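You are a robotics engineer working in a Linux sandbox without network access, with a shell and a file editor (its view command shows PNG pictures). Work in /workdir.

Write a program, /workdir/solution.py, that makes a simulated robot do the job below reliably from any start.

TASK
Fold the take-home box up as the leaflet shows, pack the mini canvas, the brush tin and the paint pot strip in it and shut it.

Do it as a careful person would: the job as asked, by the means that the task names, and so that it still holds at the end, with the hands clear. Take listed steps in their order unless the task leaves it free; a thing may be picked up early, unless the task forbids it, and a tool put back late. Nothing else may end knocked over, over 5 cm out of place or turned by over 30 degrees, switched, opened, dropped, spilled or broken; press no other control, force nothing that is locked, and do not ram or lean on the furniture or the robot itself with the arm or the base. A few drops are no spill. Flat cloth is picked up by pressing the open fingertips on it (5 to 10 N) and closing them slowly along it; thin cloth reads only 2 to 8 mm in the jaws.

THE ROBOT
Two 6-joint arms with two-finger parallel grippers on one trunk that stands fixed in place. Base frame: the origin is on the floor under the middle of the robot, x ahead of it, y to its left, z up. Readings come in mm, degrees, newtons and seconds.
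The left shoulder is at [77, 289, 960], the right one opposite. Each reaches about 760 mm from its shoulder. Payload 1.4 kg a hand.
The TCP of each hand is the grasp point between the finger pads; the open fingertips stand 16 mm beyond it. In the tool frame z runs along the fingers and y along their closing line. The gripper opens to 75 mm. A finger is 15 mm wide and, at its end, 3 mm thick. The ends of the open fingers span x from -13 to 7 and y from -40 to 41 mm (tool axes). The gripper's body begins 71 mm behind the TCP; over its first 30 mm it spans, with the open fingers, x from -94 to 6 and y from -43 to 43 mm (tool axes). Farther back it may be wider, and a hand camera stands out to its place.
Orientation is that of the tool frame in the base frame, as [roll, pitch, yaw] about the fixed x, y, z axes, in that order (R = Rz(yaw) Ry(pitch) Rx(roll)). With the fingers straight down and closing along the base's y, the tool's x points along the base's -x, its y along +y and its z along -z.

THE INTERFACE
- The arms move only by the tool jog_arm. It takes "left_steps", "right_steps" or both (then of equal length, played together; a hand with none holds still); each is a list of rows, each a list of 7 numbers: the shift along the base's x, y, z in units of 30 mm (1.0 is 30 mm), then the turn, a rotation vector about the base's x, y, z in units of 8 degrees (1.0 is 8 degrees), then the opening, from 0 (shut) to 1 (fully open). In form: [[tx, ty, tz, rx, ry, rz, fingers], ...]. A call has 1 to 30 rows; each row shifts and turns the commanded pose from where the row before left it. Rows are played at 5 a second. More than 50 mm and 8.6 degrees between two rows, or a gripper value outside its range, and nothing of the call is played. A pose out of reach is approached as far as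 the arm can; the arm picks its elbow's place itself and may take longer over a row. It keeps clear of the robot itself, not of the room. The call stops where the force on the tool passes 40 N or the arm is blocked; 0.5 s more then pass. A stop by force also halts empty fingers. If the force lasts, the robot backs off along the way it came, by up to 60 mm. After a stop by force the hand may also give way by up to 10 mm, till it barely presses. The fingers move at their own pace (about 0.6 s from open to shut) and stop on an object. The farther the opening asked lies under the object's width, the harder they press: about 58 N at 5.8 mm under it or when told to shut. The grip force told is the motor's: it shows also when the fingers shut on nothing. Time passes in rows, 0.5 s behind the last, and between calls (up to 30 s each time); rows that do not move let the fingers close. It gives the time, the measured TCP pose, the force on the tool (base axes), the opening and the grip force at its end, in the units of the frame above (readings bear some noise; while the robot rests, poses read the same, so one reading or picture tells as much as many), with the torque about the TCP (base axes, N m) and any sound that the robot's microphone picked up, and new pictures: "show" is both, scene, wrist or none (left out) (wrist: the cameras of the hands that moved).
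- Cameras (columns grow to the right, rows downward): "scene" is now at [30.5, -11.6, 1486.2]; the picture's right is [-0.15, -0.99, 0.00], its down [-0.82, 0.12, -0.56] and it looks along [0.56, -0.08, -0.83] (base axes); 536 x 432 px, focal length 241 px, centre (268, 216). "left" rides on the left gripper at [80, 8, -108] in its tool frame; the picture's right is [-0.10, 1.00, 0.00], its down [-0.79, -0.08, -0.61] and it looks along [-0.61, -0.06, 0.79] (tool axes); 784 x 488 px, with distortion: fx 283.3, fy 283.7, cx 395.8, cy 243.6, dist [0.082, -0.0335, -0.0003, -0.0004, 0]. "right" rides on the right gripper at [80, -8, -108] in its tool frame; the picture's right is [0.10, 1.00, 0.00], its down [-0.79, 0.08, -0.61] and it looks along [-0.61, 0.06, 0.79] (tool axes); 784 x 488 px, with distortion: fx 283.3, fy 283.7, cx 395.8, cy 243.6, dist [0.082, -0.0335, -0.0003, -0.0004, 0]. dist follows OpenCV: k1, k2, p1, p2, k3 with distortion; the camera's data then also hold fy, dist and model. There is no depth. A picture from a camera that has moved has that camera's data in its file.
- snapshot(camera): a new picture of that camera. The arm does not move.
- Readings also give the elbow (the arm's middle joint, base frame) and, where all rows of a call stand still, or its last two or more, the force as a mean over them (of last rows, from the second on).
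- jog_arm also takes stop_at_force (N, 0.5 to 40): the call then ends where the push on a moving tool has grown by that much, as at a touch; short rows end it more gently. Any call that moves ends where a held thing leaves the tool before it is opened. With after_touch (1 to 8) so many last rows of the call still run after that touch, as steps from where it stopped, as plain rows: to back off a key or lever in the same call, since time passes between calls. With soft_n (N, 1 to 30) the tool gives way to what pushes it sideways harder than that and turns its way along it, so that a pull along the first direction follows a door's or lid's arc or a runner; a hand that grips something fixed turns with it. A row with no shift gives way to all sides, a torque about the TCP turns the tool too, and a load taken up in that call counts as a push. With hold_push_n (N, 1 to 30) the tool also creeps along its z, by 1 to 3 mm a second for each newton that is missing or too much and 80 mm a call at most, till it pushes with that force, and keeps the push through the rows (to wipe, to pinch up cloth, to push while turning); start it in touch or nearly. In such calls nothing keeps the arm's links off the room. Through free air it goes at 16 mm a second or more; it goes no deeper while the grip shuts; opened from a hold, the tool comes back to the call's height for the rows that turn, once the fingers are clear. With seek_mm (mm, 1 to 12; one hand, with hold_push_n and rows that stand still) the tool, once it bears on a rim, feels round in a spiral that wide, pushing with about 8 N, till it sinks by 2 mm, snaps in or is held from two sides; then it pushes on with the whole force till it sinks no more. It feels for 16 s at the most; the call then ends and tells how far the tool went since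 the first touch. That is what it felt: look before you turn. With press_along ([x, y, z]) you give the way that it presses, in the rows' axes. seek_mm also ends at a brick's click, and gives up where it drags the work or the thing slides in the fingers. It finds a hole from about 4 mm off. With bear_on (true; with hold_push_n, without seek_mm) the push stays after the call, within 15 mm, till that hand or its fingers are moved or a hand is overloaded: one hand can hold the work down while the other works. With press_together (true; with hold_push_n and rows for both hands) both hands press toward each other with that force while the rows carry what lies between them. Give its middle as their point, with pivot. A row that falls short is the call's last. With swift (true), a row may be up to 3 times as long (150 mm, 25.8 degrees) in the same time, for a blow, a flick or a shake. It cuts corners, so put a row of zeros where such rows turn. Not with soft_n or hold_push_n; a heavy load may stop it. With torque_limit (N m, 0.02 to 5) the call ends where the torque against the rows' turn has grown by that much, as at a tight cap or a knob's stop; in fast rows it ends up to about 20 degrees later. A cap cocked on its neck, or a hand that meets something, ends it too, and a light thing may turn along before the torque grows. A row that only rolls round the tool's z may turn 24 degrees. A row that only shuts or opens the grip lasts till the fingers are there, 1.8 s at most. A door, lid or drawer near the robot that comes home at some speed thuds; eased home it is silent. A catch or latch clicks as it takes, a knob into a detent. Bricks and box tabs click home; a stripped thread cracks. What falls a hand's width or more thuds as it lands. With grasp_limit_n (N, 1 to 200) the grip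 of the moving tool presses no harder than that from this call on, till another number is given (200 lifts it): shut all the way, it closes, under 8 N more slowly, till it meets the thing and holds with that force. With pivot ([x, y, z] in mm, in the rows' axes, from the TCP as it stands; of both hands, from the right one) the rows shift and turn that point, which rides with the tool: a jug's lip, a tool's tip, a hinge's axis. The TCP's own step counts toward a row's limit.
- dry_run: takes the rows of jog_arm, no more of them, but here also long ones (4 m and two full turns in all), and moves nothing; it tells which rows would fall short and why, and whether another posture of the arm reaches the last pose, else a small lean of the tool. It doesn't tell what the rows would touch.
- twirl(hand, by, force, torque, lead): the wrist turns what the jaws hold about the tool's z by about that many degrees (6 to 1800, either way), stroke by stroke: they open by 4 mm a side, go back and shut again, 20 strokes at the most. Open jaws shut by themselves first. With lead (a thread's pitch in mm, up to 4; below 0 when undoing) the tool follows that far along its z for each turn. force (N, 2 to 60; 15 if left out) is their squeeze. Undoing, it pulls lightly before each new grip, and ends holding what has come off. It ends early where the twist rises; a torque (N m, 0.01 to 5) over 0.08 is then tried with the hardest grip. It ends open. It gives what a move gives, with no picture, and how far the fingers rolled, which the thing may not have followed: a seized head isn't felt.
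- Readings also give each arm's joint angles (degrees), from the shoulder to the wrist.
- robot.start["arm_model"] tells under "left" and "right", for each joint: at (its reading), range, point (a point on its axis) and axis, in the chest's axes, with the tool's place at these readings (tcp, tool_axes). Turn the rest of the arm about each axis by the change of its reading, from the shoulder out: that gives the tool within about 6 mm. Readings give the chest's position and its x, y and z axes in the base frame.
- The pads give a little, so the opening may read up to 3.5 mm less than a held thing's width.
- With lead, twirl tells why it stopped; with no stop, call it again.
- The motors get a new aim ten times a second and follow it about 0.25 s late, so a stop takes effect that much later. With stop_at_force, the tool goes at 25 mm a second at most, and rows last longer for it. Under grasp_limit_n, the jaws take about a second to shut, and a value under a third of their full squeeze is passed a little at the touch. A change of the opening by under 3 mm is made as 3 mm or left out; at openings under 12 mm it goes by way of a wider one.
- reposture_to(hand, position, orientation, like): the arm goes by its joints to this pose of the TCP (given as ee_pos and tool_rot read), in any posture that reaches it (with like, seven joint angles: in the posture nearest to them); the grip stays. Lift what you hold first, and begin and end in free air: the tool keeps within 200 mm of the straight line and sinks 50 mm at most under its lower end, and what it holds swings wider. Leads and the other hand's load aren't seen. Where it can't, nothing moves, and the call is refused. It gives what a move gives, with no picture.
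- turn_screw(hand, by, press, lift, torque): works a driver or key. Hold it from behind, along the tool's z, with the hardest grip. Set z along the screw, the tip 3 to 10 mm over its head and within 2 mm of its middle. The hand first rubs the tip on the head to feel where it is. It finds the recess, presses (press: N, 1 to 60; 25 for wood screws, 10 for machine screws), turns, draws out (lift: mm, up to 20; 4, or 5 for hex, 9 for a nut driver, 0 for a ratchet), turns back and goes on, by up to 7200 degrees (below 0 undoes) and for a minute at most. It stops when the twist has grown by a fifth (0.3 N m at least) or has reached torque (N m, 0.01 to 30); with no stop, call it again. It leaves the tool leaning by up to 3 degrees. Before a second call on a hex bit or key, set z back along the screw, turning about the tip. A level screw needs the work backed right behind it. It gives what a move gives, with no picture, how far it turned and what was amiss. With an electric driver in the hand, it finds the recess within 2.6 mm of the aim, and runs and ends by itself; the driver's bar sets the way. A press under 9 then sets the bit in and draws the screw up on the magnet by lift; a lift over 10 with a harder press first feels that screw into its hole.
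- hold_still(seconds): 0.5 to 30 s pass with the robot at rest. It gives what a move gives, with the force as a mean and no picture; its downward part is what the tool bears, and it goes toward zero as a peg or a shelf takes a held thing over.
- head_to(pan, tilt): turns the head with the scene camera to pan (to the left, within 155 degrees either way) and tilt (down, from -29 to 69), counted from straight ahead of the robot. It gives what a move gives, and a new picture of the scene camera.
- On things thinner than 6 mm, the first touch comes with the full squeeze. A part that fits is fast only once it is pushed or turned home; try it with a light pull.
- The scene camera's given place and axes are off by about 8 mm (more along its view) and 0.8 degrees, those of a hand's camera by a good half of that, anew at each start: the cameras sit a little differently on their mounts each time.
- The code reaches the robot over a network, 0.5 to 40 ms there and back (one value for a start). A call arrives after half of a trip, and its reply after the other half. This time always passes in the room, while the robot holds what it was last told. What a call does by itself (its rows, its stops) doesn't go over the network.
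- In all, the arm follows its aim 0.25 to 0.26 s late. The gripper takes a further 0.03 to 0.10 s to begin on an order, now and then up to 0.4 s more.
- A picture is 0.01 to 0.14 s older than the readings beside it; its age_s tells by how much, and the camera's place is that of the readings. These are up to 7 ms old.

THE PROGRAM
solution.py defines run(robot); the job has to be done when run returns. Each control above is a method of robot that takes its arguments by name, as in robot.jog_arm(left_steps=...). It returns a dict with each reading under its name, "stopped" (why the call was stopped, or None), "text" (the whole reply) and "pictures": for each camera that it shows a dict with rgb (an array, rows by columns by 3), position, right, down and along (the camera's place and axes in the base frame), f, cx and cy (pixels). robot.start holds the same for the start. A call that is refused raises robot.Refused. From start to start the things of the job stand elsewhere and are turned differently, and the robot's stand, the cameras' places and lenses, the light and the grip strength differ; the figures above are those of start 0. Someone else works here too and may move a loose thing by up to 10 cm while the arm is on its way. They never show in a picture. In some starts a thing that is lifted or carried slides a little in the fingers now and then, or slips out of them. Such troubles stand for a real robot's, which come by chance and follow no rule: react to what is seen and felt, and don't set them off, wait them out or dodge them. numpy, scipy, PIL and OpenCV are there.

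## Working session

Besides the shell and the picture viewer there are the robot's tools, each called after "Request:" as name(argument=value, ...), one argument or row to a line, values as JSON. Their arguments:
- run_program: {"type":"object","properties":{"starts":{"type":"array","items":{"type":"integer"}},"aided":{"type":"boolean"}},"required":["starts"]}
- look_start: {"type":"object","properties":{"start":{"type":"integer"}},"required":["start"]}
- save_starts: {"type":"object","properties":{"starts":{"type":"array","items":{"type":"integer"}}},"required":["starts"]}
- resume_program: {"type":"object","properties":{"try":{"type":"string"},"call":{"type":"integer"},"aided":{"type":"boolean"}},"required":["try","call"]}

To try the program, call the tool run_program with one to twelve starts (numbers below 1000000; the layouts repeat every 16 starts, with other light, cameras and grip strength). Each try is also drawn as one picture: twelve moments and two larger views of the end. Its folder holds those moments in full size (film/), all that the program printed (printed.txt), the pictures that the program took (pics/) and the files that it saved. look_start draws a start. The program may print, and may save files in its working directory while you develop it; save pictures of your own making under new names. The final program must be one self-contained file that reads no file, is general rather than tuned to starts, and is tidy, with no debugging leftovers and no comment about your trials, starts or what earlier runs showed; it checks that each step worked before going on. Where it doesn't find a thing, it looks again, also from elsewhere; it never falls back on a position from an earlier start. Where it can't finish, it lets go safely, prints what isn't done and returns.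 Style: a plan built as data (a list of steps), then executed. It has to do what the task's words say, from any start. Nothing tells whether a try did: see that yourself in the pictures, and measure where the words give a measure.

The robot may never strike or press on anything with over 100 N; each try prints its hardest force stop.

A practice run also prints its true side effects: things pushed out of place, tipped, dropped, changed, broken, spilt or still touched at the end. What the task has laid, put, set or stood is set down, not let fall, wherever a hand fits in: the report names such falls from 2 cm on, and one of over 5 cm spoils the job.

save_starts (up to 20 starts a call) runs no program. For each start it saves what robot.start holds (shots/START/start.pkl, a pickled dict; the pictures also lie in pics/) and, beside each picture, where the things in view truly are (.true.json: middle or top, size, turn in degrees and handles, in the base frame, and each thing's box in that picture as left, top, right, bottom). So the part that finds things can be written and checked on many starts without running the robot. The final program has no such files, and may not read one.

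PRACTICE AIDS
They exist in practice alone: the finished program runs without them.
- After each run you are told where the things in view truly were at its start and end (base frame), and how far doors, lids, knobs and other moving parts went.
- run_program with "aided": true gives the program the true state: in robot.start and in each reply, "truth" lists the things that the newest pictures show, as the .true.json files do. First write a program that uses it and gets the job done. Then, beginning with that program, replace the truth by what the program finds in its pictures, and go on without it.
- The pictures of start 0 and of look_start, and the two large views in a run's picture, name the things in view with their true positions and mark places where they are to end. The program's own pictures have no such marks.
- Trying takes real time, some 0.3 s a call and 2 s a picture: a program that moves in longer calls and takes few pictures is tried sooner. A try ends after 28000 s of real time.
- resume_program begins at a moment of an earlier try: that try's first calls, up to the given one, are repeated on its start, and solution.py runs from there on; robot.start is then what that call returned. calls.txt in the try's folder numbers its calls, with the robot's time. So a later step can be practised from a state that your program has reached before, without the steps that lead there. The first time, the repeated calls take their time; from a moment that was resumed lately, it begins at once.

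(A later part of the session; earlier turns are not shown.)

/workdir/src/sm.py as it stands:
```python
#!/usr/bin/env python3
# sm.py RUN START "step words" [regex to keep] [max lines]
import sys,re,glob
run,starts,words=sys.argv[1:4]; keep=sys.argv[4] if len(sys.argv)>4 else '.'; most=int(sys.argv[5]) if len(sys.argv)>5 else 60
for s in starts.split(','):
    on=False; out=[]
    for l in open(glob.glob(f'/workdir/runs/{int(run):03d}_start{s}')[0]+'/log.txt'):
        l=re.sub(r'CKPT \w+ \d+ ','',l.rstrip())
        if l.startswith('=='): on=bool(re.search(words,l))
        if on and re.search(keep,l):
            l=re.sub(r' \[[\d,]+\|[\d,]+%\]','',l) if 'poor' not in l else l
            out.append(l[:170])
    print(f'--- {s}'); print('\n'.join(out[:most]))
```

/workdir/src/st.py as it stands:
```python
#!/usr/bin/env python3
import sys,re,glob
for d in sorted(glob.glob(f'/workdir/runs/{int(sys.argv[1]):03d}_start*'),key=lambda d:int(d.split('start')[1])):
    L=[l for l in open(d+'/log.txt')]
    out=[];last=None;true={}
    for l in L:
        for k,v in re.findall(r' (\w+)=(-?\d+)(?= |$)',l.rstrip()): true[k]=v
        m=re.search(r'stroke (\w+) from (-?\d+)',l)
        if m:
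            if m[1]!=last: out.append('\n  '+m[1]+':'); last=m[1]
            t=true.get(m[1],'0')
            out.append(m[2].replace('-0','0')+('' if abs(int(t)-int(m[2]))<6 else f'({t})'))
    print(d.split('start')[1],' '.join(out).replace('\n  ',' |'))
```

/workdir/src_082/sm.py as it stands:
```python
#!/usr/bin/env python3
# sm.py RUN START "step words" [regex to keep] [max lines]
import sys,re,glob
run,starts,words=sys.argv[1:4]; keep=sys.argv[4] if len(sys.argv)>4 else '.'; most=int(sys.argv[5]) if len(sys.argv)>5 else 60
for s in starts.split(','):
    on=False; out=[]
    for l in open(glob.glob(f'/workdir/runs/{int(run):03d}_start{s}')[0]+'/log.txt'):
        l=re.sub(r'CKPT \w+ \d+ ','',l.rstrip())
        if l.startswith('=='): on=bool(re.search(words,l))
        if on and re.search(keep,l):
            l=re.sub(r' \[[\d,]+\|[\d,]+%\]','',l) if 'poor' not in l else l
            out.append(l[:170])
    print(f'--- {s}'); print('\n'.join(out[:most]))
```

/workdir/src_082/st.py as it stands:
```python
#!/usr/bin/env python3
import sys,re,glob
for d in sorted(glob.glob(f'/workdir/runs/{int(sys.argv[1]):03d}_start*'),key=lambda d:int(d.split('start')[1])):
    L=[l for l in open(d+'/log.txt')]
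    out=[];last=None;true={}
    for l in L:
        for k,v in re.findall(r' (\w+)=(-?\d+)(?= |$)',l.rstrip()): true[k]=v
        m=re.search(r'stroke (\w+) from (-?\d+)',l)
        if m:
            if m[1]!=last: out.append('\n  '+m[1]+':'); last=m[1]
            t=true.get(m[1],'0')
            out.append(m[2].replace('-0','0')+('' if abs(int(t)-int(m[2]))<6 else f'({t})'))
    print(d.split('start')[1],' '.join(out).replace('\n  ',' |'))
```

```bash
cd /workdir/src; grep -n -A22 "def curl" ../src_082/job2.py | cut -c1-200; python3 sm.py 82 2,3,12,9,5,10 "front wall up" "(up|open|curl|low|shut|ironed|hold) " 14 | cut -c1-170
```

```text
223:    def curl(self):
224-        """With one finger outside the upright front wall, the other rolls the wall top and the inner wall over the ears."""
225-        h, rest, upright = 'left', self.box.angle['top'] + self.box.angle['inner'], tool(-Z, X)
226-
227-        def span(curl, opened=1.0, push=0, brace=0):
228-            top = min(curl, 92)
229-            upper = self.box.point('inner', [18, -187, -1], front=90, top=top, inner=curl - top)
230-            lower = self.box.point('front', [18, -np.interp(curl, [100, 135, 180], [136, 120, 112]), -1], front=90)
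231-            Q, gap = rot(X, np.clip(np.degrees(np.arctan2(*(upper - lower)[:0:-1])), 0, 58)), opened * np.linalg.norm(upper - lower)
232-            return self.pose(lower + gap / 2 * Q @ Y, Q @ upright, gap, [(upper, push * unit([0, -0.42, -0.9])), (lower, brace * Y)])
233-
234-        self.rig.move({h: [span(rest, s, 0, 3) for s in (0.2, 0.4, 0.6, 0.8, 1)]}, speed=8)
235-        self.tell('open', h, peek=True)
236-        for curl, push, brace in ((60, 1, 3), (75, 3, 2), (90, 5, 1), (100, 9, 0), (110, 12, 0), (120, 12, 0), (130, 9, 0), (145, 6, 0), (160, 4, 0)):
237-            self.rig.move({h: [span(max(curl, rest), 1, push, brace)] * 4}, speed=8)
238-            self.tell(f'curl {curl}', h, peek=True)
239-        self.rig.follow(h, [self.pose([18, -81, 18], upright, 26)], 14, within=4)
240-        self.tell('low', h, peek=True)
241-
242-    def iron(self):
243-        """Squeezes the double wall at its foot and strokes it downward, which drives the tabs into their slots."""
244-        h = 'left'
245-
--- 2
== fold the front wall up and roll it over  t=718
449 hold r 18,20,3 e=0,-0,-1/-0,0,-0 F=-1,1,25 g=0.0/40
470 up l 19,-93,55 e=0,4,8/2,0,-1 F=4,-5,12 g=0.0/45 sideN=79 fearN=88 fearF=88 front=81 top=52
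472 open l 19,-80,65 e=1,0,-2/0,1,-0 F=0,-2,-3 g=50.8/0 front=84 top=43
474 curl 60 l 18,-69,64 e=0,5,2/1,0,-0 F=2,-4,2 g=50.6/0 fearN=100 fearF=100 front=92 top=46 inner=4
476 curl 75 l 17,-68,59 e=-0,5,2/1,0,-0 F=2,-2,3 g=47.8/1 sideN=81 fearN=103 fearF=103 top=59 inner=7
478 curl 90 l 18,-66,56 e=-0,5,4/2,-0,-0 F=3,-2,6 g=47.8/2 sideN=83 sideF=83 fearN=106 fearF=106 top=64 inner=14
480 curl 100 l 15,-81,28 e=-3,-8,-20/-2,0,-0 F=1,1,4 g=45.3/2 sideN=90 sideF=91 fearN=89 fearF=90 front=87 top=84 inner=54
482 curl 110 l 15,-90,18 e=-3,-16,-25/-4,0,0 F=2,0,5 g=45.3/2 sideF=90 front=89 top=96 inner=64
484 curl 120 l 16,-87,16 e=-2,-13,-22/-3,0,0 F=2,-0,6 g=41.4/2
486 curl 130 l 16,-86,15 e=-2,-10,-17/-3,0,0 F=3,-1,4 g=37.7/2
488 curl 145 l 16,-83,15 e=-1,-4,-13/-1,0,0 F=2,-1,3 g=32.0/1
490 curl 160 l 16,-80,14 e=-2,2,-11/-0,1,0 F=-3,7,-2 g=24.2/2
493 low l 17,-80,15 e=-1,1,-3/0,0,0 F=-2,3,-1 g=27.4/0 inner=62
--- 3
== fold the front wall up and roll it over  t=640
391 hold r 22,22,3 e=4,2,-1/0,-0,0 F=-1,3,28 g=0.0/36
412 up l 18,-96,47 e=0,1,1/-0,0,-0 F=1,-3,-3 g=0.0/38 sideN=77 sideF=78 fearN=88 fearF=88 front=83
414 open l 18,-80,66 e=-0,-0,-1/-0,0,0 F=-0,-3,-1 g=50.9/1 fearN=89 front=84 top=44
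416 curl 60 l 17,-70,66 e=-1,5,4/2,0,-0 F=2,-3,1 g=50.7/0 fearN=101 fearF=100 front=92 inner=6
418 curl 75 l 17,-68,59 e=-1,4,2/1,1,-0 F=2,-3,5 g=47.9/1 sideN=81 sideF=81 fearN=105 fearF=105 top=59
420 curl 90 l 17,-68,57 e=-1,3,5/1,0,0 F=3,-2,7 g=45.5/3 sideN=83 sideF=83 fearN=107 fearF=106 top=66 inner=13
422 curl 100 l 15,-75,42 e=-3,-3,-6/-1,0,1 F=2,2,7 g=45.4/3 sideN=92 sideF=91 fearN=98 fearF=95 front=86 top=86 inner=26
424 curl 110 l 16,-90,17 e=-2,-16,-25/-5,0,1 F=-0,4,4 g=42.9/2 sideN=90 fearN=90 fearF=90 front=89 top=95 inner=65
426 curl 120 l 17,-89,15 e=-1,-14,-23/-4,0,0 F=1,3,5 g=42.9/2
428 curl 130 l 17,-87,15 e=-1,-11,-18/-3,0,0 F=3,-0,4 g=38.2/2
430 curl 145 l 18,-84,14 e=-0,-5,-14/-2,0,0 F=3,-1,2 g=31.5/2
432 curl 160 l 17,-81,15 e=-0,2,-11/-1,1,0 F=-1,6,-2 g=24.2/3
434 low l 17,-80,14 e=-1,1,-4/-0,1,0 F=-3,3,1 g=27.3/1 inner=63
--- 12
== fold the front wall up and roll it over  t=768
465 hold r 17,20,3 e=-1,0,-0/-0,-0,-0 F=-1,1,27 g=0.0/38
487 up l 16,-95,52 e=-2,2,5/1,1,-0 F=-0,-2,-1 g=0.0/43 sideN=78 sideF=79 fearN=88 fearF=88 front=84
489 open l 14,-76,73 e=-4,3,6/1,1,-0 F=-1,-4,-1 g=50.7/1 fearN=95 fearF=95 front=90 top=40
491 curl 60 l 17,-69,70 e=-1,6,8/2,1,-1 F=1,-5,3 g=50.7/0 fearN=101 fearF=101 front=92 top=44
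493 curl 75 l 16,-66,66 e=-2,6,9/2,1,-1 F=3,-3,5 g=47.6/0 sideN=80 fearN=104 fearF=104 top=54 inner=4
495 curl 90 l 17,-65,61 e=-1,6,10/2,0,-0 F=1,-2,7 g=47.9/1 sideN=82 sideF=82 fearN=107 fearF=107 top=64 inner=10
497 curl 100 l 17,-79,55 e=-1,-7,7/-2,0,0 F=0,0,12 g=45.1/2 sideN=89 sideF=89 fearN=88 fearF=88 front=75 top=89 inner=14
499 curl 110 l 17,-80,54 e=-1,-7,12/-1,0,0 F=0,1,16 g=45.1/1 top=91
501 curl 120 l 17,-81,54 e=-1,-8,16/-1,-0,0 F=1,1,17 g=41.7/4 sideN=90 sideF=90 top=92
503 curl 130 l 17,-82,54 e=-1,-7,21/-1,-0,0 F=1,-0,14 g=38.1/3
505 curl 145 l 17,-82,54 e=-1,-4,26/0,-0,0 F=1,-3,14 g=32.5/2
507 curl 160 l 14,-83,54 e=-3,-1,28/1,1,1 F=-1,3,9 g=23.8/3 top=95 inner=9
512 low l 18,-83,52 e=0,-2,34/1,0,0 F=-2,-2,29 g=26.6/0
--- 9
== fold the front wall up and roll it over  t=1017
636 hold r 20,21,0 e=1,1,-4/0,-0,-0 F=-1,-1,21 g=0.0/45
656 up l 27,-101,35 e=9,-3,-11/-2,-2,-0 F=-0,-3,-3 g=0.0/41 fearN=84 fearF=86 front=70 box=387,-176,731,183,0
658 open l 18,-79,67 e=-0,1,-0/0,1,-0 F=-0,-2,-2 g=50.7/1 sideN=77 fearN=88 fearF=88 front=83 top=45
660 curl 60 l 17,-69,67 e=-1,6,5/1,1,-1 F=2,-2,1 g=50.7/0 fearN=99 fearF=96 front=89 top=50 inner=3
662 curl 75 l 16,-66,63 e=-2,6,6/2,0,-1 F=2,-3,4 g=47.6/0 sideN=78 fearN=104 fearF=99 front=92 top=52 inner=11
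664 curl 90 l 17,-65,59 e=-1,6,7/2,-0,-0 F=3,-2,6 g=47.9/2 sideN=81 sideF=83 fearN=106 top=56 inner=23
666 curl 100 l 15,-76,35 e=-3,-3,-13/-1,1,0 F=2,2,4 g=45.2/3 sideN=88 sideF=88 fearN=89 fearF=89 front=86 top=70 inner=59
668 curl 110 l 17,-91,17 e=-1,-17,-26/-5,0,0 F=2,1,4 g=45.2/2 front=89 top=83 inner=82
670 curl 120 l 17,-89,15 e=-1,-14,-23/-4,0,0 F=2,1,5 g=41.5/2
672 curl 130 l 17,-87,15 e=-1,-12,-18/-3,0,0 F=3,-1,4 g=37.7/2 inner=84
674 curl 145 l 17,-85,14 e=-1,-6,-14/-2,0,0 F=2,-1,3 g=32.0/1 top=82
676 curl 160 l 17,-82,13 e=-1,1,-12/-1,1,0 F=-2,6,-1 g=24.1/2 inner=85
681 low l 18,-81,14 e=0,-0,-4/-0,0,0 F=-4,7,-2 g=27.5/1 top=80 inner=84
--- 5
== fold the front wall up and roll it over  t=680
405 hold r 19,20,2 e=1,0,-2/-0,-0,0 F=-2,2,24 g=0.0/39
426 up l 19,-104,20 e=1,-7,-25/-5,-1,2 F=-1,0,-3 g=0.0/36 sideF=79 fearN=84 fearF=86 front=57
428 open l 14,-79,64 e=-4,1,-2/-0,1,1 F=-0,-2,-2 g=50.8/1 fearN=94 fearF=91 front=86 top=45
430 curl 60 l 15,-69,66 e=-3,5,4/1,1,-0 F=2,-4,3 g=50.8/0 fearN=105 fearF=101 front=92 top=48 inner=3
432 curl 75 l 15,-67,60 e=-3,6,4/1,1,-0 F=2,-2,3 g=47.9/1 sideN=77 fearN=111 fearF=107 top=57 inner=7
434 curl 90 l 15,-67,58 e=-3,5,6/2,0,-0 F=2,-2,6 g=45.5/3 sideN=80 sideF=82 fearN=115 fearF=109 top=65 inner=12
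436 curl 100 l 15,-67,57 e=-3,4,9/2,-0,-0 F=2,0,12 g=45.5/2 sideN=82 fearN=117 fearF=110 inner=16
438 curl 110 l 14,-67,56 e=-4,5,13/2,0,0 F=2,2,16 g=43.0/4 sideN=84 sideF=84 top=68
440 curl 120 l 14,-82,51 e=-4,-8,14/-2,0,0 F=2,-0,18 g=40.6/2 sideN=91 sideF=90 fearN=102 fearF=93 front=76 top=89 inner=19
442 curl 130 l 15,-81,51 e=-3,-6,18/-1,0,0 F=-1,2,16 g=39.2/10 inner=21
444 curl 145 l 15,-82,51 e=-3,-4,23/-0,0,0 F=-1,1,15 g=32.5/7 fearN=98 fearF=91 front=78 top=86 inner=23
446 curl 160 l 14,-85,51 e=-3,-3,26/-0,1,0 F=-3,3,10 g=25.5/9 fearN=95 fearF=90 front=79
451 low l 16,-85,49 e=-2,-4,31/-0,1,0 F=-2,-4,29 g=25.5/9 fearN=92
--- 10
== fold the front wall up and roll it over  t=824
519 hold r 15,22,3 e=-3,1,-1/0,1,0 F=-1,0,24 g=0.0/42
542 up l 18,-105,25 e=-0,-8,-21/-4,-1,2 F=-2,1,-3 g=0.0/40 sideF=78 fearF=86 front=57 box=380,-177,731,185,0
544 open l 13,-79,67 e=-4,1,-0/-0,1,1 F=-0,-2,-2 g=50.3/1 fearN=93 fearF=90 front=85 top=44
546 curl 60 l 16,-70,67 e=-2,5,5/2,1,-0 F=2,-4,1 g=50.3/0 fearN=103 fearF=99 front=90 top=50
548 curl 75 l 16,-67,61 e=-2,6,4/2,0,-0 F=2,-3,4 g=47.7/0 sideN=77 sideF=81 fearN=110 fearF=104 top=60 inner=6
550 curl 90 l 17,-66,61 e=-1,6,9/1,-1,0 F=2,-2,8 g=47.7/2 sideN=79 sideF=82 fearN=115 fearF=107 front=92 top=61 inner=12
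552 curl 100 l 17,-64,58 e=-1,7,10/2,-1,0 F=1,1,11 g=45.1/3 sideN=82 sideF=84 fearN=118 top=66 inner=16
554 curl 110 l 16,-67,48 e=-2,4,5/1,-1,0 F=1,2,13 g=45.1/4 sideN=92 sideF=89 fearN=119 fearF=106 front=88 top=78 inner=22
556 curl 120 l 17,-67,47 e=-1,5,10/2,-1,0 F=1,1,14 g=43.7/13 top=77 inner=26
558 curl 130 l 17,-68,47 e=-1,6,14/2,-1,0 F=1,-1,12 g=40.3/15 sideF=88 fearN=118 fearF=102 top=67 inner=38
560 curl 145 l 17,-70,46 e=-1,7,18/3,-1,0 F=1,-2,12 g=34.8/16 sideF=83 fearN=115 fearF=94 front=90 top=44 inner=67
562 curl 160 l 15,-75,46 e=-3,6,21/3,-0,1 F=1,2,5 g=27.4/17 fearN=105 fearF=89 front=89 top=22 inner=99
567 low l 17,-73,43 e=-1,7,25/2,-0,0 F=1,-2,26 g=27.8/8 fearN=103 top=32 inner=92
```

```bash
cd /workdir/src; python3 sm.py 83 17,18,19,26 "front wall up" "(up|open|curl|low|shut|ironed|hold) " 13 | cut -c1-170; sed -n 1,77p model.py
```

```text
--- 17
== fold the front wall up and roll it over  t=787
513 hold r 19,20,2 e=1,0,-1/0,-0,0 F=1,2,25 g=0.0/34
532 up l 18,-97,47 e=0,0,1/0,0,0 F=2,-4,1 g=0.0/37 fearN=88 fearF=88 front=83
534 open l 17,-73,65 e=-1,5,4/1,1,-0 F=-0,-6,-2 g=60.4/2 sideF=81 fearN=102 fearF=105 front=92
537 curl 60 x=[-0.  -2.1  0.1] l 19,-68,62 e=0,7,5/1,1,-1 F=-2,-1,-1 g=56.8/1 sideF=80 fearN=106 fearF=115 front=94 top=45
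540 curl 75 x=[ 0.3 -3.6  1.1] l 16,-71,52 e=-2,2,0/0,1,-0 F=-2,2,1 g=53.6/1 sideN=79 fearN=110 fearF=108 front=91 top=62 inner=8
543 curl 90 x=[ 0.1 -3.9  0.3] l 18,-68,50 e=0,4,4/1,-0,-0 F=-2,-1,10 g=50.4/1 sideN=82 sideF=83 fearN=115 fearF=113 front=93 top=66 inner=13
546 curl 100 x=[-0.2 -4.  -1.2] l 18,-67,49 e=0,4,5/1,-1,-0 F=-2,-2,18 g=47.6/1 sideN=84 sideF=84 top=63 inner=24
549 curl 110 x=[-0.6 -4.  -3.5] l 18,-67,49 e=0,5,9/2,-1,-0 F=-1,-2,19 g=44.8/1 sideN=86 sideF=85 inner=27
552 curl 120 x=[-0.9 -3.  -5.6] l 19,-67,49 e=0,6,13/2,-1,-0 F=-0,-2,22 g=42.0/2 front=91 inner=31
555 curl 130 x=[-0.9 -1.8 -6.6] l 19,-68,48 e=0,6,15/2,-0,-0 F=-0,-3,22 g=40.0/9 sideN=88 sideF=87 fearF=111 top=54 inner=47
558 curl 145 x=[-0.8 -0.9 -7.5] l 18,-71,46 e=0,7,20/2,0,0 F=-1,-1,21 g=34.8/16 sideN=89 fearN=111 fearF=107 top=39 inner=70
561 curl 160 x=[-0.2 -0.9 -2.6] l 17,-80,6 e=-1,3,-16/0,0,-0 F=2,-2,3 g=23.6/2 sideF=88 fearN=90 fearF=90 front=89 top=79 inner=85
--- 18
== fold the front wall up and roll it over  t=994
658 hold r 28,18,3 e=9,-2,-1/0,-1,1 F=2,3,30 g=0.0/40
679 up l 22,-98,42 e=4,-1,-4/-0,-1,-0 F=0,-3,-2 g=0.0/45 fearN=87 fearF=86 front=80
681 open l 19,-72,66 e=1,6,4/2,1,-1 F=-0,-6,-2 g=60.3/1 fearN=105 fearF=102 front=93
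684 curl 60 x=[ 0.1 -2.1  0.6] l 18,-69,59 e=0,6,2/1,1,-1 F=0,-2,-1 g=56.7/1 sideN=78 fearN=112 fearF=107 top=45 inner=3
687 curl 75 x=[ 0.3 -3.5  1.5] l 16,-70,51 e=-2,2,-1/1,0,-0 F=1,-0,2 g=53.7/1 sideF=78 fearF=112 top=59 inner=8
690 curl 90 x=[ 0.2 -3.5  0.2] l 17,-68,52 e=-1,3,5/2,-1,-0 F=-1,-2,12 g=50.1/2 sideN=81 sideF=81 fearN=116 fearF=116 top=63 inner=13
693 curl 100 x=[-0.  -3.3 -2.2] l 17,-68,52 e=-1,3,8/2,-1,-0 F=-1,-4,19 g=47.1/2 top=59 inner=24
696 curl 110 x=[-0.3 -3.1 -5.5] l 17,-67,53 e=-1,4,12/3,-1,-0 F=-0,-3,20 g=44.4/0 sideN=83 sideF=83 inner=29
699 curl 120 x=[-0.4 -1.7 -6.9] l 18,-67,53 e=-1,5,16/3,-2,-0 F=-2,-5,25 g=41.4/1 top=56 inner=34
702 curl 130 x=[-0.4 -1.  -7.7] l 17,-67,53 e=-1,7,20/4,-1,-0 F=-1,-4,25 g=40.2/10 sideF=85 top=53 inner=41
705 curl 145 x=[-0.3 -0.5 -8.6] l 16,-70,53 e=-2,7,26/3,-0,-0 F=2,-5,22 g=34.8/18 sideN=85 fearN=114 fearF=115 front=92 top=44 inner=54
708 curl 160 x=[-0.3 -0.2 -9.4] l 16,-73,53 e=-1,8,32/3,0,0 F=1,-4,19 g=26.4/15 sideF=86 fearN=112 fearF=113 top=46
--- 19
== fold the front wall up and roll it over  t=781
512 hold r 25,22,2 e=7,2,-2/0,-1,0 F=3,1,31 g=0.0/36
534 up l 20,-101,37 e=2,-4,-10/-2,-0,0 F=0,-4,-3 g=0.0/39 fearN=84 fearF=86 front=76
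536 open l 17,-72,70 e=-1,6,9/1,1,-1 F=1,-6,-1 g=60.0/1 sideF=77 fearN=105 fearF=106 front=94 top=39
539 curl 60 x=[ 0.3 -2.5  0.3] l 17,-68,61 e=-1,7,4/1,1,-0 F=-1,-2,-0 g=57.0/1 fearN=108 fearF=108 top=46
542 curl 75 x=[ 0.7 -3.7  0.9] l 16,-70,53 e=-2,2,1/0,1,0 F=-3,2,3 g=53.4/1 sideN=77 sideF=79 fearN=112 front=91 top=62 inner=7
545 curl 90 x=[ 0.7 -4.1  0.2] l 17,-68,49 e=-2,3,3/1,-0,-0 F=-1,-1,12 g=49.8/2 sideN=81 sideF=82 fearN=119 fearF=114 front=93 top=65 inner=13
548 curl 100 x=[ 0.5 -3.9 -1.5] l 17,-68,49 e=-1,3,6/2,-1,-0 F=-3,-1,18 g=47.1/2 sideN=83 sideF=84 fearN=120 inner=18
551 curl 110 x=[ 0.3 -3.8 -4. ] l 18,-68,49 e=-0,4,8/2,-1,-0 F=-2,-1,20 g=44.4/1 sideN=85 sideF=85 inner=24
554 curl 120 x=[-0.  -2.6 -5.9] l 17,-68,48 e=-1,5,12/2,-1,0 F=-1,-1,21 g=41.7/3 sideN=87 sideF=87 front=91 top=68
557 curl 130 x=[-0.2 -1.5 -6.9] l 17,-68,48 e=-1,6,16/2,-1,-0 F=-2,-1,24 g=40.2/12 sideN=88 top=64 inner=32
560 curl 145 x=[-0.3 -0.5 -7.9] l 17,-71,48 e=-1,7,22/2,-1,0 F=-2,-1,23 g=34.8/14 sideN=90 sideF=88 fearF=113 top=56 inner=46
563 curl 160 x=[-0.5  0.1 -8.6] l 18,-75,48 e=0,7,26/2,0,0 F=3,-6,19 g=27.3/18 sideN=91 fearN=116 fearF=110 top=42 inner=67
--- 26
== fold the front wall up and roll it over  t=716
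478 hold r 19,20,4 e=1,-0,0/0,0,-0 F=2,3,26 g=0.0/42
499 up l 15,-94,51 e=-3,3,5/1,1,0 F=0,-3,-2 g=0.0/41 sideN=72 fearN=98 fearF=92 front=89 top=41
501 open l 16,-75,63 e=-2,3,2/1,1,0 F=-0,-6,-2 g=60.2/2 fearN=103 fearF=103 front=92
504 curl 60 x=[ 0.  -1.5  0.2] l 18,-71,60 e=0,4,3/1,1,-0 F=3,-5,2 g=56.4/1 sideN=73 sideF=81 fearN=108 fearF=115 front=93 top=48
507 curl 75 x=[ 0.3 -3.1  1.3] l 16,-70,52 e=-2,3,0/1,1,0 F=-1,1,1 g=53.5/1 sideN=78 fearN=115 fearF=110 top=64 inner=6
510 curl 90 x=[ 0.2 -2.8  0.1] l 18,-69,50 e=-0,2,3/1,-0,-0 F=-3,-3,14 g=49.7/2 sideN=82 sideF=83 fearN=119 fearF=111 top=66 inner=15
513 curl 100 x=[-0.  -2.3 -1.8] l 18,-69,49 e=-0,2,5/2,-1,-0 F=-1,-3,17 g=47.0/2 sideN=84 sideF=85 fearN=120 front=92 inner=23
516 curl 110 x=[-0.3 -1.8 -4.4] l 18,-69,49 e=0,3,9/2,-1,-0 F=-1,-4,20 g=44.0/1 sideN=87 sideF=87 top=69
519 curl 120 x=[-0.6 -1.1 -6.5] l 19,-68,49 e=0,5,13/2,-1,0 F=-2,-3,23 g=41.0/0 sideN=89 inner=25
522 curl 130 x=[-0.6 -0.4 -7. ] l 18,-68,48 e=-0,6,16/2,-1,0 F=-2,-1,24 g=39.7/9 sideN=90 sideF=88 top=66 inner=34
525 curl 145 x=[-0.5  0.  -7.7] l 18,-71,47 e=-0,7,20/2,-1,0 F=-2,-1,23 g=34.8/19 sideN=92 fearN=119 fearF=108 top=55 inner=52
528 curl 160 x=[-0.5  0.5 -8.4] l 18,-75,46 e=-0,7,24/2,-0,0 F=1,-3,20 g=27.3/22 fearN=111 fearF=99 front=91 top=27 inner=89
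TABLE = 730.0
CARD = 2.8

def mirrored(half):
    return half + [(-x, y) for x, y in half[::-1]]

def make_panels():
    """name: (parent, hinge point, hinge axis, outline in the flat blank)."""
    p = {
        'base': (None, (0, 0), (0, 0), mirrored([(86.4, -91.6), (86.4, 91.6)])),
        'front': ('base', (0, -91.6), (-1, 0), mirrored([(87.4, -144.6), (87.4, -91.6)])),
        'top': ('front', (0, -144.6), (-1, 0), mirrored([(83.3, -151.4), (83.3, -144.6)])),
        'inner': ('top', (0, -151.4), (-1, 0), mirrored([(30.8, -200.6), (31.5, -203.4), (63.8, -203.4), (64.5, -200.6), (81, -200.6), (83.3, -151.4)])),
        'back': ('base', (0, 91.6), (1, 0), mirrored([(87, 91.6), (87, 144.4)])),
        'lid': ('back', (0, 144.4), (1, 0), mirrored([(82.5, 144.4), (82.5, 316)])),
        'flap': ('lid', (0, 316), (1, 0), mirrored([(76.5, 316), (66, 361)])),
    }
    for n, s in (('N', 1), ('F', -1)):
        def half(points):
            return [(s * x, y) for x, y in points][::s]
        p['side' + n] = ('base', (s * 86.4, 0), (0, -s), half([(86.4, -88), (139.7, -88), (139.7, 88), (86.4, 88)]))
        p['fear' + n] = ('side' + n, (0, -88.2), (-1, 0), half([(89, -147.2), (128.5, -147.2), (138, -126.5), (138, -88), (89, -88)]))
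        p['bear' + n] = ('side' + n, (0, 88.2), (1, 0), half([(89, 88), (138, 88), (138, 126), (128.5, 146.5), (89, 146.5)]))
        p['wing' + n] = ('lid', (s * 82.5, 0), (0, -s), half([(82.5, 147.5), (99.5, 155.5), (113, 172), (126, 197), (126, 287), (82.5, 309)]))
    return p

PANELS = make_panels()

def frames(angles):
    """Where each panel's flat coordinates lie in the box's frame: name -> (R, t)."""
    out = {}
    for name, (parent, point, axis, _) in PANELS.items():
        if parent is None:
            out[name] = (np.eye(3), np.zeros(3))
            continue
        R, t = out[parent]
        Q = rot([*axis, 0], angles.get(name, 0.0))
        h = np.array([*point, CARD / 2])
        out[name] = (R @ Q, R @ (h - Q @ h) + t)
    return out

HINGES = list(PANELS)[1:]

def carried(name):
    """A panel and all that hang on it."""
    return [name] + [n for child, p in PANELS.items() if p[0] == name for n in carried(child)]

def inside(outline, points):
    """Which points lie in the convex hull of an outline."""
    walls = ConvexHull(outline).equations
    return (points[..., :2] @ walls[:, :2].T + walls[:, 2]).max(-1) < 0

class Box:
    """Where the blank lies and how far its hinges are bent. In its frame y runs from the front to the lid."""

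    def __init__(self, x, y, yaw, angle=None):
        self.place = np.array([x, y, yaw], float)
        self.angle = dict(angle or dict.fromkeys(HINGES, 0.0))

    @property
    def R(self):
        return rot(Z, self.place[2])

    @property
    def t(self):
        return np.r_[self.place[:2], TABLE]

    def frames(self, **angles):
        return frames({**self.angle, **angles})

    def point(self, name, flat, **angles):
        R, t = self.frames(**angles)[name]
        return R @ flat + t

    def world_frames(self, **angles):
        R, t = self.R, self.t
        return {name: (R @ Q, R @ s + t) for name, (Q, s) in self.frames(**angles).items()}
```

```bash
cd /workdir/runs; for s in 17 18 19 20 21 22 23 25 26 27; do echo "-- $s"; grep -E "stroke| landed| tipped|!" 083_start$s/log.txt | awk '/stroke/{printf "\n%s %s|%s,%s,%s ", $3,$5,$6,$7,$8} /landed/{printf "[%s %s %s %s ", $3,$4,$5,$8} /tipped/{printf "%s %s] ", substr($3,1,1), $4} /!/{printf "! "}' | grep -v "^$" | grep "\[" | cut -c1-330; done
```

```text
-- 17
sideF -0:|56,55,-1 [-5 v0 w-4.5 e=-7,0,1/0,1,-0 F w-9.3] [-7 v1 w-5.7 e=-12,-1,2/0,2,-0 F w-12.9] [-3 v0 w-5.7 e=-1,-1,0/0,-0,-0 F w-9.3] [-5 v1 w-4.5 e=-7,-1,1/0,1,-0 F w-12.5] 
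sideF -2:|56,55,-1 [-5 v0 w-4.5 e=-6,-1,1/-0,1,-0 F w-9.3] [-7 v1 w-5.3 e=-9,-2,3/-0,2,-0 F w-12.5] [-3 v0 w-5.3 e=-1,1,0/0,-0,-0 F w-8.9] [-5 v1 w-5.3 e=-9,0,1/-0,2,-0 F w-12.5] 
sideF -2:|56,0,-1 [-5 v0 w-4.5 e=-6,0,1/0,1,-0 F w-8.1] [-7 v1 w-4.9 e=-11,-2,3/-0,2,0 F w-13.3] [-3 v0 w-3.7 e=-0,3,-0/1,0,0 T w-5.3] 
sideN 0:|40,0,-1 [-5 v1 w-2.1 e=-1,-1,-2/-1,1,-0 T w-4.9] ! ! ! 
flap -1:|56,0,1 [-5 v0 w-5.4 e=-2,4,1/1,0,0 T w-7.0] ! 
wingF 1:|56,-25,-1 [-5 v1 w-5.5 e=-3,-1,-1/-0,1,0 F w-12.7] [-7 v0 w-4.7 e=-11,-2,0/-0,2,0 F w-9.5] ! [-3 v1 w0.5 e=-0,-0,0/-0,-0,0 F w-13.1] [-5 v0 w-5.1 e=-4,1,-0/-1,0,-1 F w-9.9] 
wingF 5:|56,0,1 [-5 v1 w-4.3 e=-5,-1,0/-0,1,-0 F w-12.3] [-7 v0 w-4.7 e=-8,1,1/-0,2,0 F w-9.1] [-3 v1 w-3.5 e=-0,-3,-1/-1,-0,-0 T w-4.3] ! ! 
wingN 0:|44,30,1 [-5 v0 w-2.7 e=-1,-0,-4/1,3,-0 T w-3.1] 
-- 18
sideF -1:|56,55,-1 [-5 v0 w-5.3 e=-7,-0,3/-0,1,-0 F w-8.9] [-7 v1 w-5.6 e=-9,-0,4/-0,2,-0 F w-12.5] [-3 v0 w-5.0 e=-1,0,1/0,-0,-0 F w-8.3] [-5 v1 w-5.6 e=-6,-0,3/-0,1,-0 F w-12.5] 
sideF -1:|56,55,-1 [-5 v0 w-3.5 e=-5,-2,2/0,1,-0 F w-7.1] [-7 v1 w-3.5 e=-9,-1,4/-0,2,-0 F w-10.1] [-3 v0 w-5.3 e=-0,-1,1/0,-0,0 F w-8.6] [-5 v1 w-6.5 e=-7,-1,2/0,1,-0 F w-13.4] 
sideF -2:|56,55,-1 [-5 v0 w-5.6 e=-8,0,2/0,1,-0 F w-9.2] [-7 v1 w-5.3 e=-11,-1,3/-0,2,-0 F w-12.2] [-3 v0 w-5.0 e=-2,0,1/0,-0,-0 F w-8.6] [-5 v1 w-5.9 e=-7,0,2/0,1,-0 F w-12.8] 
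sideF -2:|56,55,-1 [-5 v0 w-5.6 e=-7,-0,2/-0,1,-0 F w-9.2] [-7 v1 w-6.2 e=-10,-1,4/-0,2,0 F w-13.1] [-3 v0 w-3.8 e=-2,-1,1/-0,0,-0 T w-4.7] ! 
sideN 0:|35,0,1 [-5 v1 w-3.8 e=-1,1,-1/0,0,0 T w-5.0] 
flap -1:|56,0,1 [-5 v0 w-5.7 e=10,3,2/1,-2,-0 F w-9.3] [-7 v1 w-5.4 e=5,9,3/3,-1,-0 F w-12.6] [-3 v0 w-2.1 e=5,-2,1/-0,-2,0 T w-3.3] ! 
wingF 1:|56,-25,1 [-5 v1 w-3.6 e=5,-1,5/-0,-3,0 F w-10.5] [-7 v0 w-5.4 e=-13,-2,2/-0,1,1 F w-9.0] [-3 v1 w-4.8 e=-0,-2,1/-0,-1,0 F w-13.2] [-5 v0 w-5.7 e=-5,-1,2/-0,0,0 F w-9.3] 
-- 19
sideF -0:|56,55,-1 [-5 v1 w-5.6 e=-7,-1,3/-0,1,1 F w-12.8] [-7 v0 w-5.0 e=-9,-0,5/-0,2,0 F w-8.9] [-3 v1 w-5.6 e=-3,0,2/0,0,-0 F w-12.2] [-5 v0 w-5.0 e=-10,-1,3/-1,2,0 F w-8.9] 
sideF -2:|56,55,1 [-5 v1 w-5.0 e=-5,0,4/1,1,-1 F w-12.8] [-7 v0 w-5.0 e=-11,-0,5/0,3,0 F w-8.9] [-3 v1 w-4.7 e=-2,1,2/0,0,0 F w-10.4] [-5 v0 w-5.9 e=-9,-0,3/0,2,0 F w-9.5] 
sideF -2:|56,55,1 [-5 v1 w-4.7 e=-5,2,4/1,1,-1 F w-12.8] [-7 v0 w-4.7 e=-11,1,5/1,2,-0 F w-9.5] [-3 v1 w-4.7 e=-1,2,2/1,-0,0 F w-12.8] [-5 v0 w-5.9 e=-8,-2,3/0,2,-0 F w-9.5] 
sideF -2:|56,55,1 [-5 v1 w-4.7 e=-8,-1,3/0,2,-0 F w-12.8] [-7 v0 w-4.7 e=-10,0,5/0,2,0 F w-9.5] [-3 v1 w-3.8 e=-3,1,2/0,0,0 T w-4.4] ! 
sideN 0:|44,-55,-1 [-5 v0 w-3.8 e=6,-1,0/-1,-2,-0 F w-7.7] [-7 v1 w-4.4 e=7,-1,2/-1,-2,0 F w-12.8] [-3 v0 w-3.2 e=-2,-5,-0/-1,0,1 T w-4.1] ! ! 
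flap -1:|56,0,1 [-5 v1 w-4.5 e=-0,5,1/1,-0,-0 T w-6.9] ! 
wingF 1:|56,-25,1 [-5 v0 w-5.1 e=-6,0,1/-0,0,0 F w-9.0] [-7 v1 w-5.1 e=-11,-3,2/-1,2,-0 F w-12.3] [-3 v0 w-3.6 e=-2,-4,-0/-1,-0,-0 T w-3.9] ! ! 
wingN 0:|50,0,-1 [-5 v1 w-3.9 e=5,-1,-2/-1,-1,-0 F w-9.3] ! [-7 v0 w-4.5 e=7,-2,-0/-0,-1,-0 F w-8.1] [-3 v1 w-2.4 e=-0,-3,-2/-0,1,0 T w-2.4] ! 
-- 20
sideF -0:|56,55,-1 [-5 v1 w-5.6 e=-1,4,-12/1,0,-0 F w-12.6] [-7 v0 w-3.3 e=2,3,-10/1,-1,-1 F w-10.0] [-3 v1 w-3.8 e=10,3,-11/1,-2,-0 F w-10.2] [-5 v0 w-3.6 e=7,7,-9/2,-2,0 F w-10.1] 
sideF -1:|56,0,1 [-5 v1 w-5.7 e=4,-2,-15/-1,-1,0 F w-12.4] [-7 v0 w-4.0 e=8,-7,-10/-2,-2,0 F w-7.4] [-3 v1 w-3.9 e=18,0,-13/-0,-4,-0 F w-11.8] [-5 v0 w-6.5 e=14,-6,-14/-2,-3,0 F w-9.7] ! ! 
-- 21
sideF -0:|56,55,-1 [-5 v0 w-4.0 e=-7,0,2/0,1,0 F w-7.9] [-7 v1 w-5.0 e=-13,-1,3/-0,2,0 F w-12.3] [-3 v0 w-5.0 e=-1,-1,-0/0,0,0 T w-7.2] ! 
sideN 0:|44,-55,-1 ! [-5 v1 w-1.1 e=0,-0,0/-0,0,0 F w-11.1] [-7 v0 w-3.4 e=1,1,-1/0,0,-0 T w-4.7] 
flap -1:|56,0,1 [-5 v1 w-4.4 e=-0,4,0/1,-0,0 F w-12.7] [-7 v0 w-5.0 e=0,4,2/1,-0,0 F w-9.2] [-3 v1 w-4.0 e=1,-0,-0/-0,-1,0 T w-5.3] ! 
wingF 1:|56,-25,-1 [-5 v0 w-5.7 e=-3,2,-2/0,1,0 F w-9.3] [-7 v1 w-4.5 e=-10,-2,-1/-0,2,0 F w-12.8] [-3 v0 w-2.2 e=1,-1,-3/0,-0,-0 T w-3.2] ! 
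wingN 0:|44,30,1 [-5 v1 w-4.5 e=-3,11,0/3,-0,-0 F w-12.8] [-7 v0 w-4.5 e=14,-4,-2/-0,-3,-0 F w-8.3] [-3 v1 w-2.2 e=-3,5,-2/2,1,-0 F w-10.9] [-5 v0 w-5.1 e=2,5,-2/2,-1,-0 F w-8.9] 
wingN 7:|44,30,1 ! [-5 v1 w-5.1 e=2,2,-1/1,-1,0 F w-12.1] [-7 v0 w-4.5 e=7,-1,-1/0,-2,-0 F w-8.0] [-3 v1 w-3.5 e=1,2,-3/1,-0,-0 F w-12.5] [-5 v0 w-4.5 e=5,0,-2/0,-1,0 F w-8.0] 
wingN 7:|44,30,1 [-5 v1 w-5.1 e=5,0,-2/1,-1,0 F w-12.1] [-7 v0 w-4.5 e=7,1,-1/1,-2,-0 F w-9.3] [-3 v1 w-3.5 e=-0,1,-3/1,0,-0 F w-11.2] [-5 v0 w-5.4 e=4,1,-2/1,-1,-1 F w-8.9] 
wingN 7:|44,30,1 [-5 v1 w-3.8 e=5,-0,-2/0,-1,0 F w-13.1] [-7 v0 w-4.8 e=10,-1,-2/0,-2,-0 F w-9.3] [-3 v1 w-2.9 e=-0,1,-3/1,-0,-0 T w-3.2] 
-- 22
sideF -0:|56,55,-1 [-5 v1 w-5.7 e=-7,0,3/0,2,0 F w-12.8] [-7 v0 w-5.4 e=-10,-0,5/0,2,0 F w-9.1] [-3 v1 w-5.0 e=-1,-1,2/0,-0,-0 T w-6.4] ! ! 
sideN 0:|40,-55,-1 [-5 v0 w-5.4 e=13,9,2/1,-0,1 F w-9.4] [-7 v1 w-5.0 e=15,6,3/1,-1,1 F w-12.2] [-3 v0 w-5.4 e=3,5,1/-0,1,0 F w-9.4] [-5 v1 w-5.4 e=14,7,2/1,-1,0 F w-13.5] 
sideN 0:|44,0,-1 ! [-5 v0 w0.8 e=1,1,0/0,-0,-0 F w-9.4] [-7 v1 w-5.7 e=7,3,3/0,-3,1 F w-11.8] 
sideN 0:|44,0,-1 [-5 v0 w-6.0 e=6,-7,2/-2,-2,-0 ! F w-9.1] ! [-7 v1 w-6.4 e=5,7,1/2,-2,-0 F w-10.5] 
sideN 0:|44,0,-1 [-5 v0 w-3.7 e=5,-1,2/-1,-1,-0 F w-9.4] [-7 v1 w-4.0 e=9,2,3/-0,-2,0 F w-12.8] 
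sideN 1:|44,0,-1 [-5 v0 w-4.3 e=6,1,2/-0,-2,1 F w-8.4] [-7 v1 w-5.4 e=10,2,3/-0,-2,0 F w-13.2] [-3 v0 w-5.4 e=-2,4,1/0,1,-1 F w-9.4] [-5 v1 w-5.7 e=3,7,2/1,-1,-1 F w-13.2] 
-- 23
sideF -0:|56,55,1 [-5 v1 w-6.5 e=-1,-1,3/-0,-0,0 F w-10.3] [-7 v0 w-6.3 e=-14,-1,2/-0,3,-0 F w-10.1] [-3 v1 w-5.1 e=-3,-1,-0/-0,0,-0 T w-7.3] ! ! ! ! ! ! 
sideN 0:|50,0,1 [-5 v0 w-5.3 e=10,-0,-1/-0,-2,0 F w-9.1] ! [-7 v1 w4.5 e=1,-0,0/-0,-0,0 T w-4.1] ! ! ! ! 
flap -1:|56,0,1 [-5 v0 w-6.5 e=7,5,2/1,-2,0 F w-10.0] [-7 v1 w-6.5 e=1,9,2/2,-1,0 F w-11.5] [-3 v0 w-5.5 e=2,1,1/-0,-1,0 T w-7.0] ! 
wingF 7:|56,0,1 [-5 v1 w-5.3 e=-4,-2,2/-1,-2,-0 F w-12.3] [-7 v0 w-5.3 e=-15,-1,2/-0,2,0 F w-9.0] [-3 v1 w-5.0 e=-2,1,-0/-0,-1,-1 F w-12.0] [-5 v0 w-5.5 e=-10,1,1/-0,1,0 F w-9.3] 
wingF 1:|56,0,-1 [-5 v1 w-5.7 e=-4,1,-0/-0,1,0 F w-12.7] [-7 v0 w-6.5 e=-13,4,1/0,2,-0 F w-10.0] [-3 v1 w-3.7 e=-2,-1,-1/-1,0,-0 T w-4.7] ! ! ! 
-- 25
sideF -0:|56,55,1 [-5 v1 w-5.5 e=-7,-0,-1/0,1,0 F w-12.5] [-7 v0 w-4.9 e=-10,0,-0/0,2,-0 F w-9.6] ! [-3 v1 w-4.9 e=-9,-0,-1/-0,2,0 F w-12.0] [-5 v0 w-5.2 e=-7,-1,-1/-0,1,0 F w-8.6] 
sideF -1:|56,55,1 [-5 v1 w-5.2 e=-6,-0,-1/-0,1,-0 F w-12.2] [-7 v0 w-3.9 e=-11,-0,-1/0,3,-0 F w-7.3] [-3 v1 w-4.7 e=-1,1,-3/0,-0,-0 T w-7.3] ! ! ! ! ! ! ! ! 
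-- 26
sideF -0:|56,55,-1 [-5 v1 w-5.2 e=-6,-0,3/0,1,0 F w-12.3] [-7 v0 w-5.2 e=-11,1,4/0,2,0 F w-9.0] [-3 v1 w-4.7 e=-2,-0,2/0,-0,-0 T w-5.8] 
sideN 0:|40,-55,-1 [-5 v0 w-5.5 e=5,-1,2/-1,-1,-0 F w-9.3] [-7 v1 w-6.3 e=8,1,3/-0,-2,0 F w-10.4] ! [-3 v0 w-0.6 e=0,0,0/0,0,-0 F w-9.0] [-5 v1 w-5.2 e=5,-1,2/-1,-1,0 F w-12.5] 
sideN 1:|40,-55,-1 [-5 v0 w-5.5 e=6,-2,2/-1,-2,-0 F w-9.3] [-7 v1 w-4.7 e=9,2,3/0,-2,0 F w-13.1] ! [-3 v0 w-3.9 e=-0,0,0/0,0,-0 F w-8.2] [-5 v1 w-5.2 e=4,-0,2/-1,-1,-0 F w-12.5] 
sideN 2:|44,-55,-1 [-5 v0 w-6.3 e=5,-1,2/-1,-1,0 F w-10.1] [-7 v1 w-5.5 e=12,3,3/0,-3,0 F w-13.1] [-3 v0 w-4.7 e=-2,-4,1/-1,0,-0 T w-6.3] ! 
flap -2:|56,0,1 [-5 v1 w-4.8 e=1,3,3/1,-1,0 T w-7.7] ! 
wingF 1:|56,-25,1 [-5 v0 w-5.4 e=-6,0,2/-0,0,0 F w-8.9] [-7 v1 w-4.1 e=-9,0,3/0,1,0 F w-11.1] [-3 v0 w-4.6 e=-0,-1,1/0,-1,0 T w-5.7] ! ! 
wingN 1:|40,0,1 ! [-5 v1 w-4.9 e=1,4,1/2,-1,0 F w-12.2] [-7 v0 w-4.9 e=9,-2,1/0,-2,-0 F w-9.5] [-3 v1 w-3.0 e=-2,5,-0/2,0,0 T w-3.3] ! 
-- 27
sideF -0:|56,55,1 [-5 v1 w-5.5 e=-9,-1,0/0,2,-0 F w-12.7] [-7 v0 w-5.3 e=-13,-0,2/-0,2,0 F w-8.9] [-3 v1 w-5.7 e=-3,2,-1/0,0,0 F w-12.7] [-5 v0 w-3.5 e=-8,-0,0/-0,2,-0 F w-7.3] 
sideF -1:|56,0,1 [-5 v1 w-5.5 e=-6,0,-1/1,2,0 F w-12.5] [-7 v0 w-3.5 e=-11,-1,1/-0,2,0 F w-8.1] [-3 v1 w-3.7 e=-2,-0,-2/0,0,0 T w-5.3] ! ! ! ! ! ! ! ! ! ! 
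sideN 0:|50,-55,-1 ! ! [-5 v0 w-3.9 e=0,0,0/0,0,0 ! F w-8.1] ! ! ! [-7 v1 w-4.7 e=0,0,0/0,0,0 ! F w-8.3] ! ! [-3 v0 w-2.9 e=0,0,0/0,0,0 ! F w-8.9] ! ! ! [-5 v1 w-1.7 e=0,0,0/0,0,0 ! F w-2.1] ! ! 
sideN 4:|50,-55,-1 ! ! [-5 v0 w-3.3 e=0,0,0/0,0,0 ! F w-3.3] ! ! ! [-7 v1 w-3.3 e=0,0,0/0,0,0 ! F w-3.9] ! [-3 v0 w-3.7 e=3,1,-7/-0,-1,-1 ! F w-3.9] ! [-5 v1 w-2.5 e=0,0,0/0,0,0 ! F w-2.5] ! 
sideN 3:|50,-55,-1 [-5 v0 w-2.5 e=-4,-5,-2/-2,2,0 T w-4.1] ! ! 
flap -2:|56,0,1 [-5 v1 w-5.4 e=-2,5,-0/1,-0,0 T w-7.8] ! 
wingF 1:|56,-25,1 [-5 v0 w-4.7 e=-5,-2,-2/-1,0,0 F w-9.5] [-7 v1 w-5.1 e=-11,1,-1/0,2,-0 F w-12.1] [-3 v0 w-3.9 e=0,-1,-3/-1,-1,0 T w-4.7] ! 
wingF 1:|56,-25,-1 [-5 v1 w-4.3 e=5,2,-5/1,-0,-0 F w-11.3] 
wingF 3:|56,-25,-1 ! [-5 v0 w-3.9 e=11,2,-1/0,-4,-0 F w-7.5] 
wingF -1:|56,-25,-1 [-5 v1 w-3.7 e=-5,1,-2/0,1,-0 F w-10.7] 
wingF 2:|56,-25,-1 [-5 v0 w-3.7 e=-4,2,-2/0,0,0 F w-7.3] 
```

```bash
cd /workdir/src; sed -n '/def crease/,/def overturn/p' ../src_082/job2.py | cut -c1-190 | head -75; python3 st.py 82 | cut -c1-220
```

```text
    def crease(self, name, rest):
        """One stroke of the right hand that bends a side, a wing or the flap farther up."""
        self.bring(name)
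        h, out, flat = 'right', [*FLAPS[name][1], 0], self.box.angle[name] < 15
        aim = min(overbend(rest), 137 if name.startswith('side') else 166)
        plan, slants, tilts = (self.pinch_plan, [0], (56, 50, 44, 40, 35)) if flat else (self.roll_plan, [0, 15, -15, 28, -28], (44, 40, 35, 30, 25))
        options = []
        for tilt, slant, side in product(tilts, slants, (1, -1)):
            stages, back, angle = plan(name, aim, tilt, rot(out, slant) @ tool(-Z, side * np.cross(out, Z)))
            slack = self.rig.arm[h].slack([stages[0][0][0], stages[-1][0][-1]])
            options.append((min(angle, aim) - abs(angle - aim) / 9 - tilt / 4 - abs(slant) / 3 + min(slack, 8) - 200 * (slack < 2), stages, back, angle, tilt, slant, side))
        _, stages, back, *chosen = max(options, key=lambda option: option[0])
        self.tell(f'stroke {name} from {self.box.angle[name]:.0f}: {np.round(chosen)}')
        self.approach(h, stages[0][0][0], stages[0][0][0][2], gap=5)
        went = all(self.rig.move({h: way}, speed=speed, grasp_limit_n=squeeze) for way, speed, squeeze in stages)
        self.tell('top', h)
        self.rig.wait(3.5 if self.rig.arm[h].squeeze > 3 or not flat else 0.5)
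        if went and self.rig.move({h: back}, speed=15, grasp_limit_n=200):
            self.lift_off(h)
        else:
            self.let_go(h, self.rig.arm[h].gap + 15, back=40)
        self.look(h, **{name: (0, 110)})

    def turn_panel(self, at, start, aim, rest, torque, opening):
        """The right hand grips a standing panel and bends it; at(angle, opening, torque) gives its waypoints. Tells whether it held."""
        h = 'right'
        self.approach(h, at(start), opening, clear=72, gap=0)
        self.rig.move({h: [at(start, g) for g in CLOSING]}, grasp_limit_n=200)
        self.tell('grip', h)
        went = self.holds(h, CARD) and self.rig.move({h: [at(a, 0, torque * min(1, (a - start) / 21)) for a in np.linspace(start, aim, 20)]}, speed=10, settle=1)
        if went:
            self.tell('top', h)
            self.rig.wait(3)
            self.rig.move({h: [at(a) for a in np.linspace(aim, rest, 6)]}, speed=15)
        self.let_go(h, 26)
        return went

    def overturn(self, name, rest):
0  |sideF: 0 -1 -1 -1 -1 -1 -1 -1 26
2  |sideF: -1 30  |sideN: 1 11 24 39 67  |flap: -1 4  |wingF: 1 6(0) 7 8(2) 8(2) 8(2) 7 6 8(2) 8 30 41 41(68) 41(68)
3  |sideF: -1 4 32  |sideN: 1 24 37 66  |flap: -1 34  |wingF: 1 5 7 34 65(71)  |wingN: 0 2 4 3 24 83
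5  |sideF: 0 1 3 32 35 46  |sideN: 0 28 45
6  |sideF: -1 4 34 40  |sideN: 1 2 27 38
9  |sideF: 0 4 4 4 4 4 3 4 4 4 4 32  |sideN: 1 1 3 4 31 67  |flap: -2 -3 37  |wingF: 1 8(0) 10(0) 9(0) 0 10(0) 11(1) 2 11(1) 27 31(40) 72 85  |wingN: 2 24 79
10  |sideF: -1 3 2 20 34 40  |sideN: 1 3 2 28 27 39 66
11  |sideF: 0 25 29 37  |sideN: 0 2 2 3 1 2 28 28 36 69
12  |sideF: -1 -1 0 6 4 34  |sideN: 1 24 39 66  |flap: -2 35  |wingF: 1 7 8 8 6 31 16 17 17 15 8 5(11) 14 15
14  |sideF: 0 -1 26 31 32 37  |sideN: 1 16 27 38 67
```

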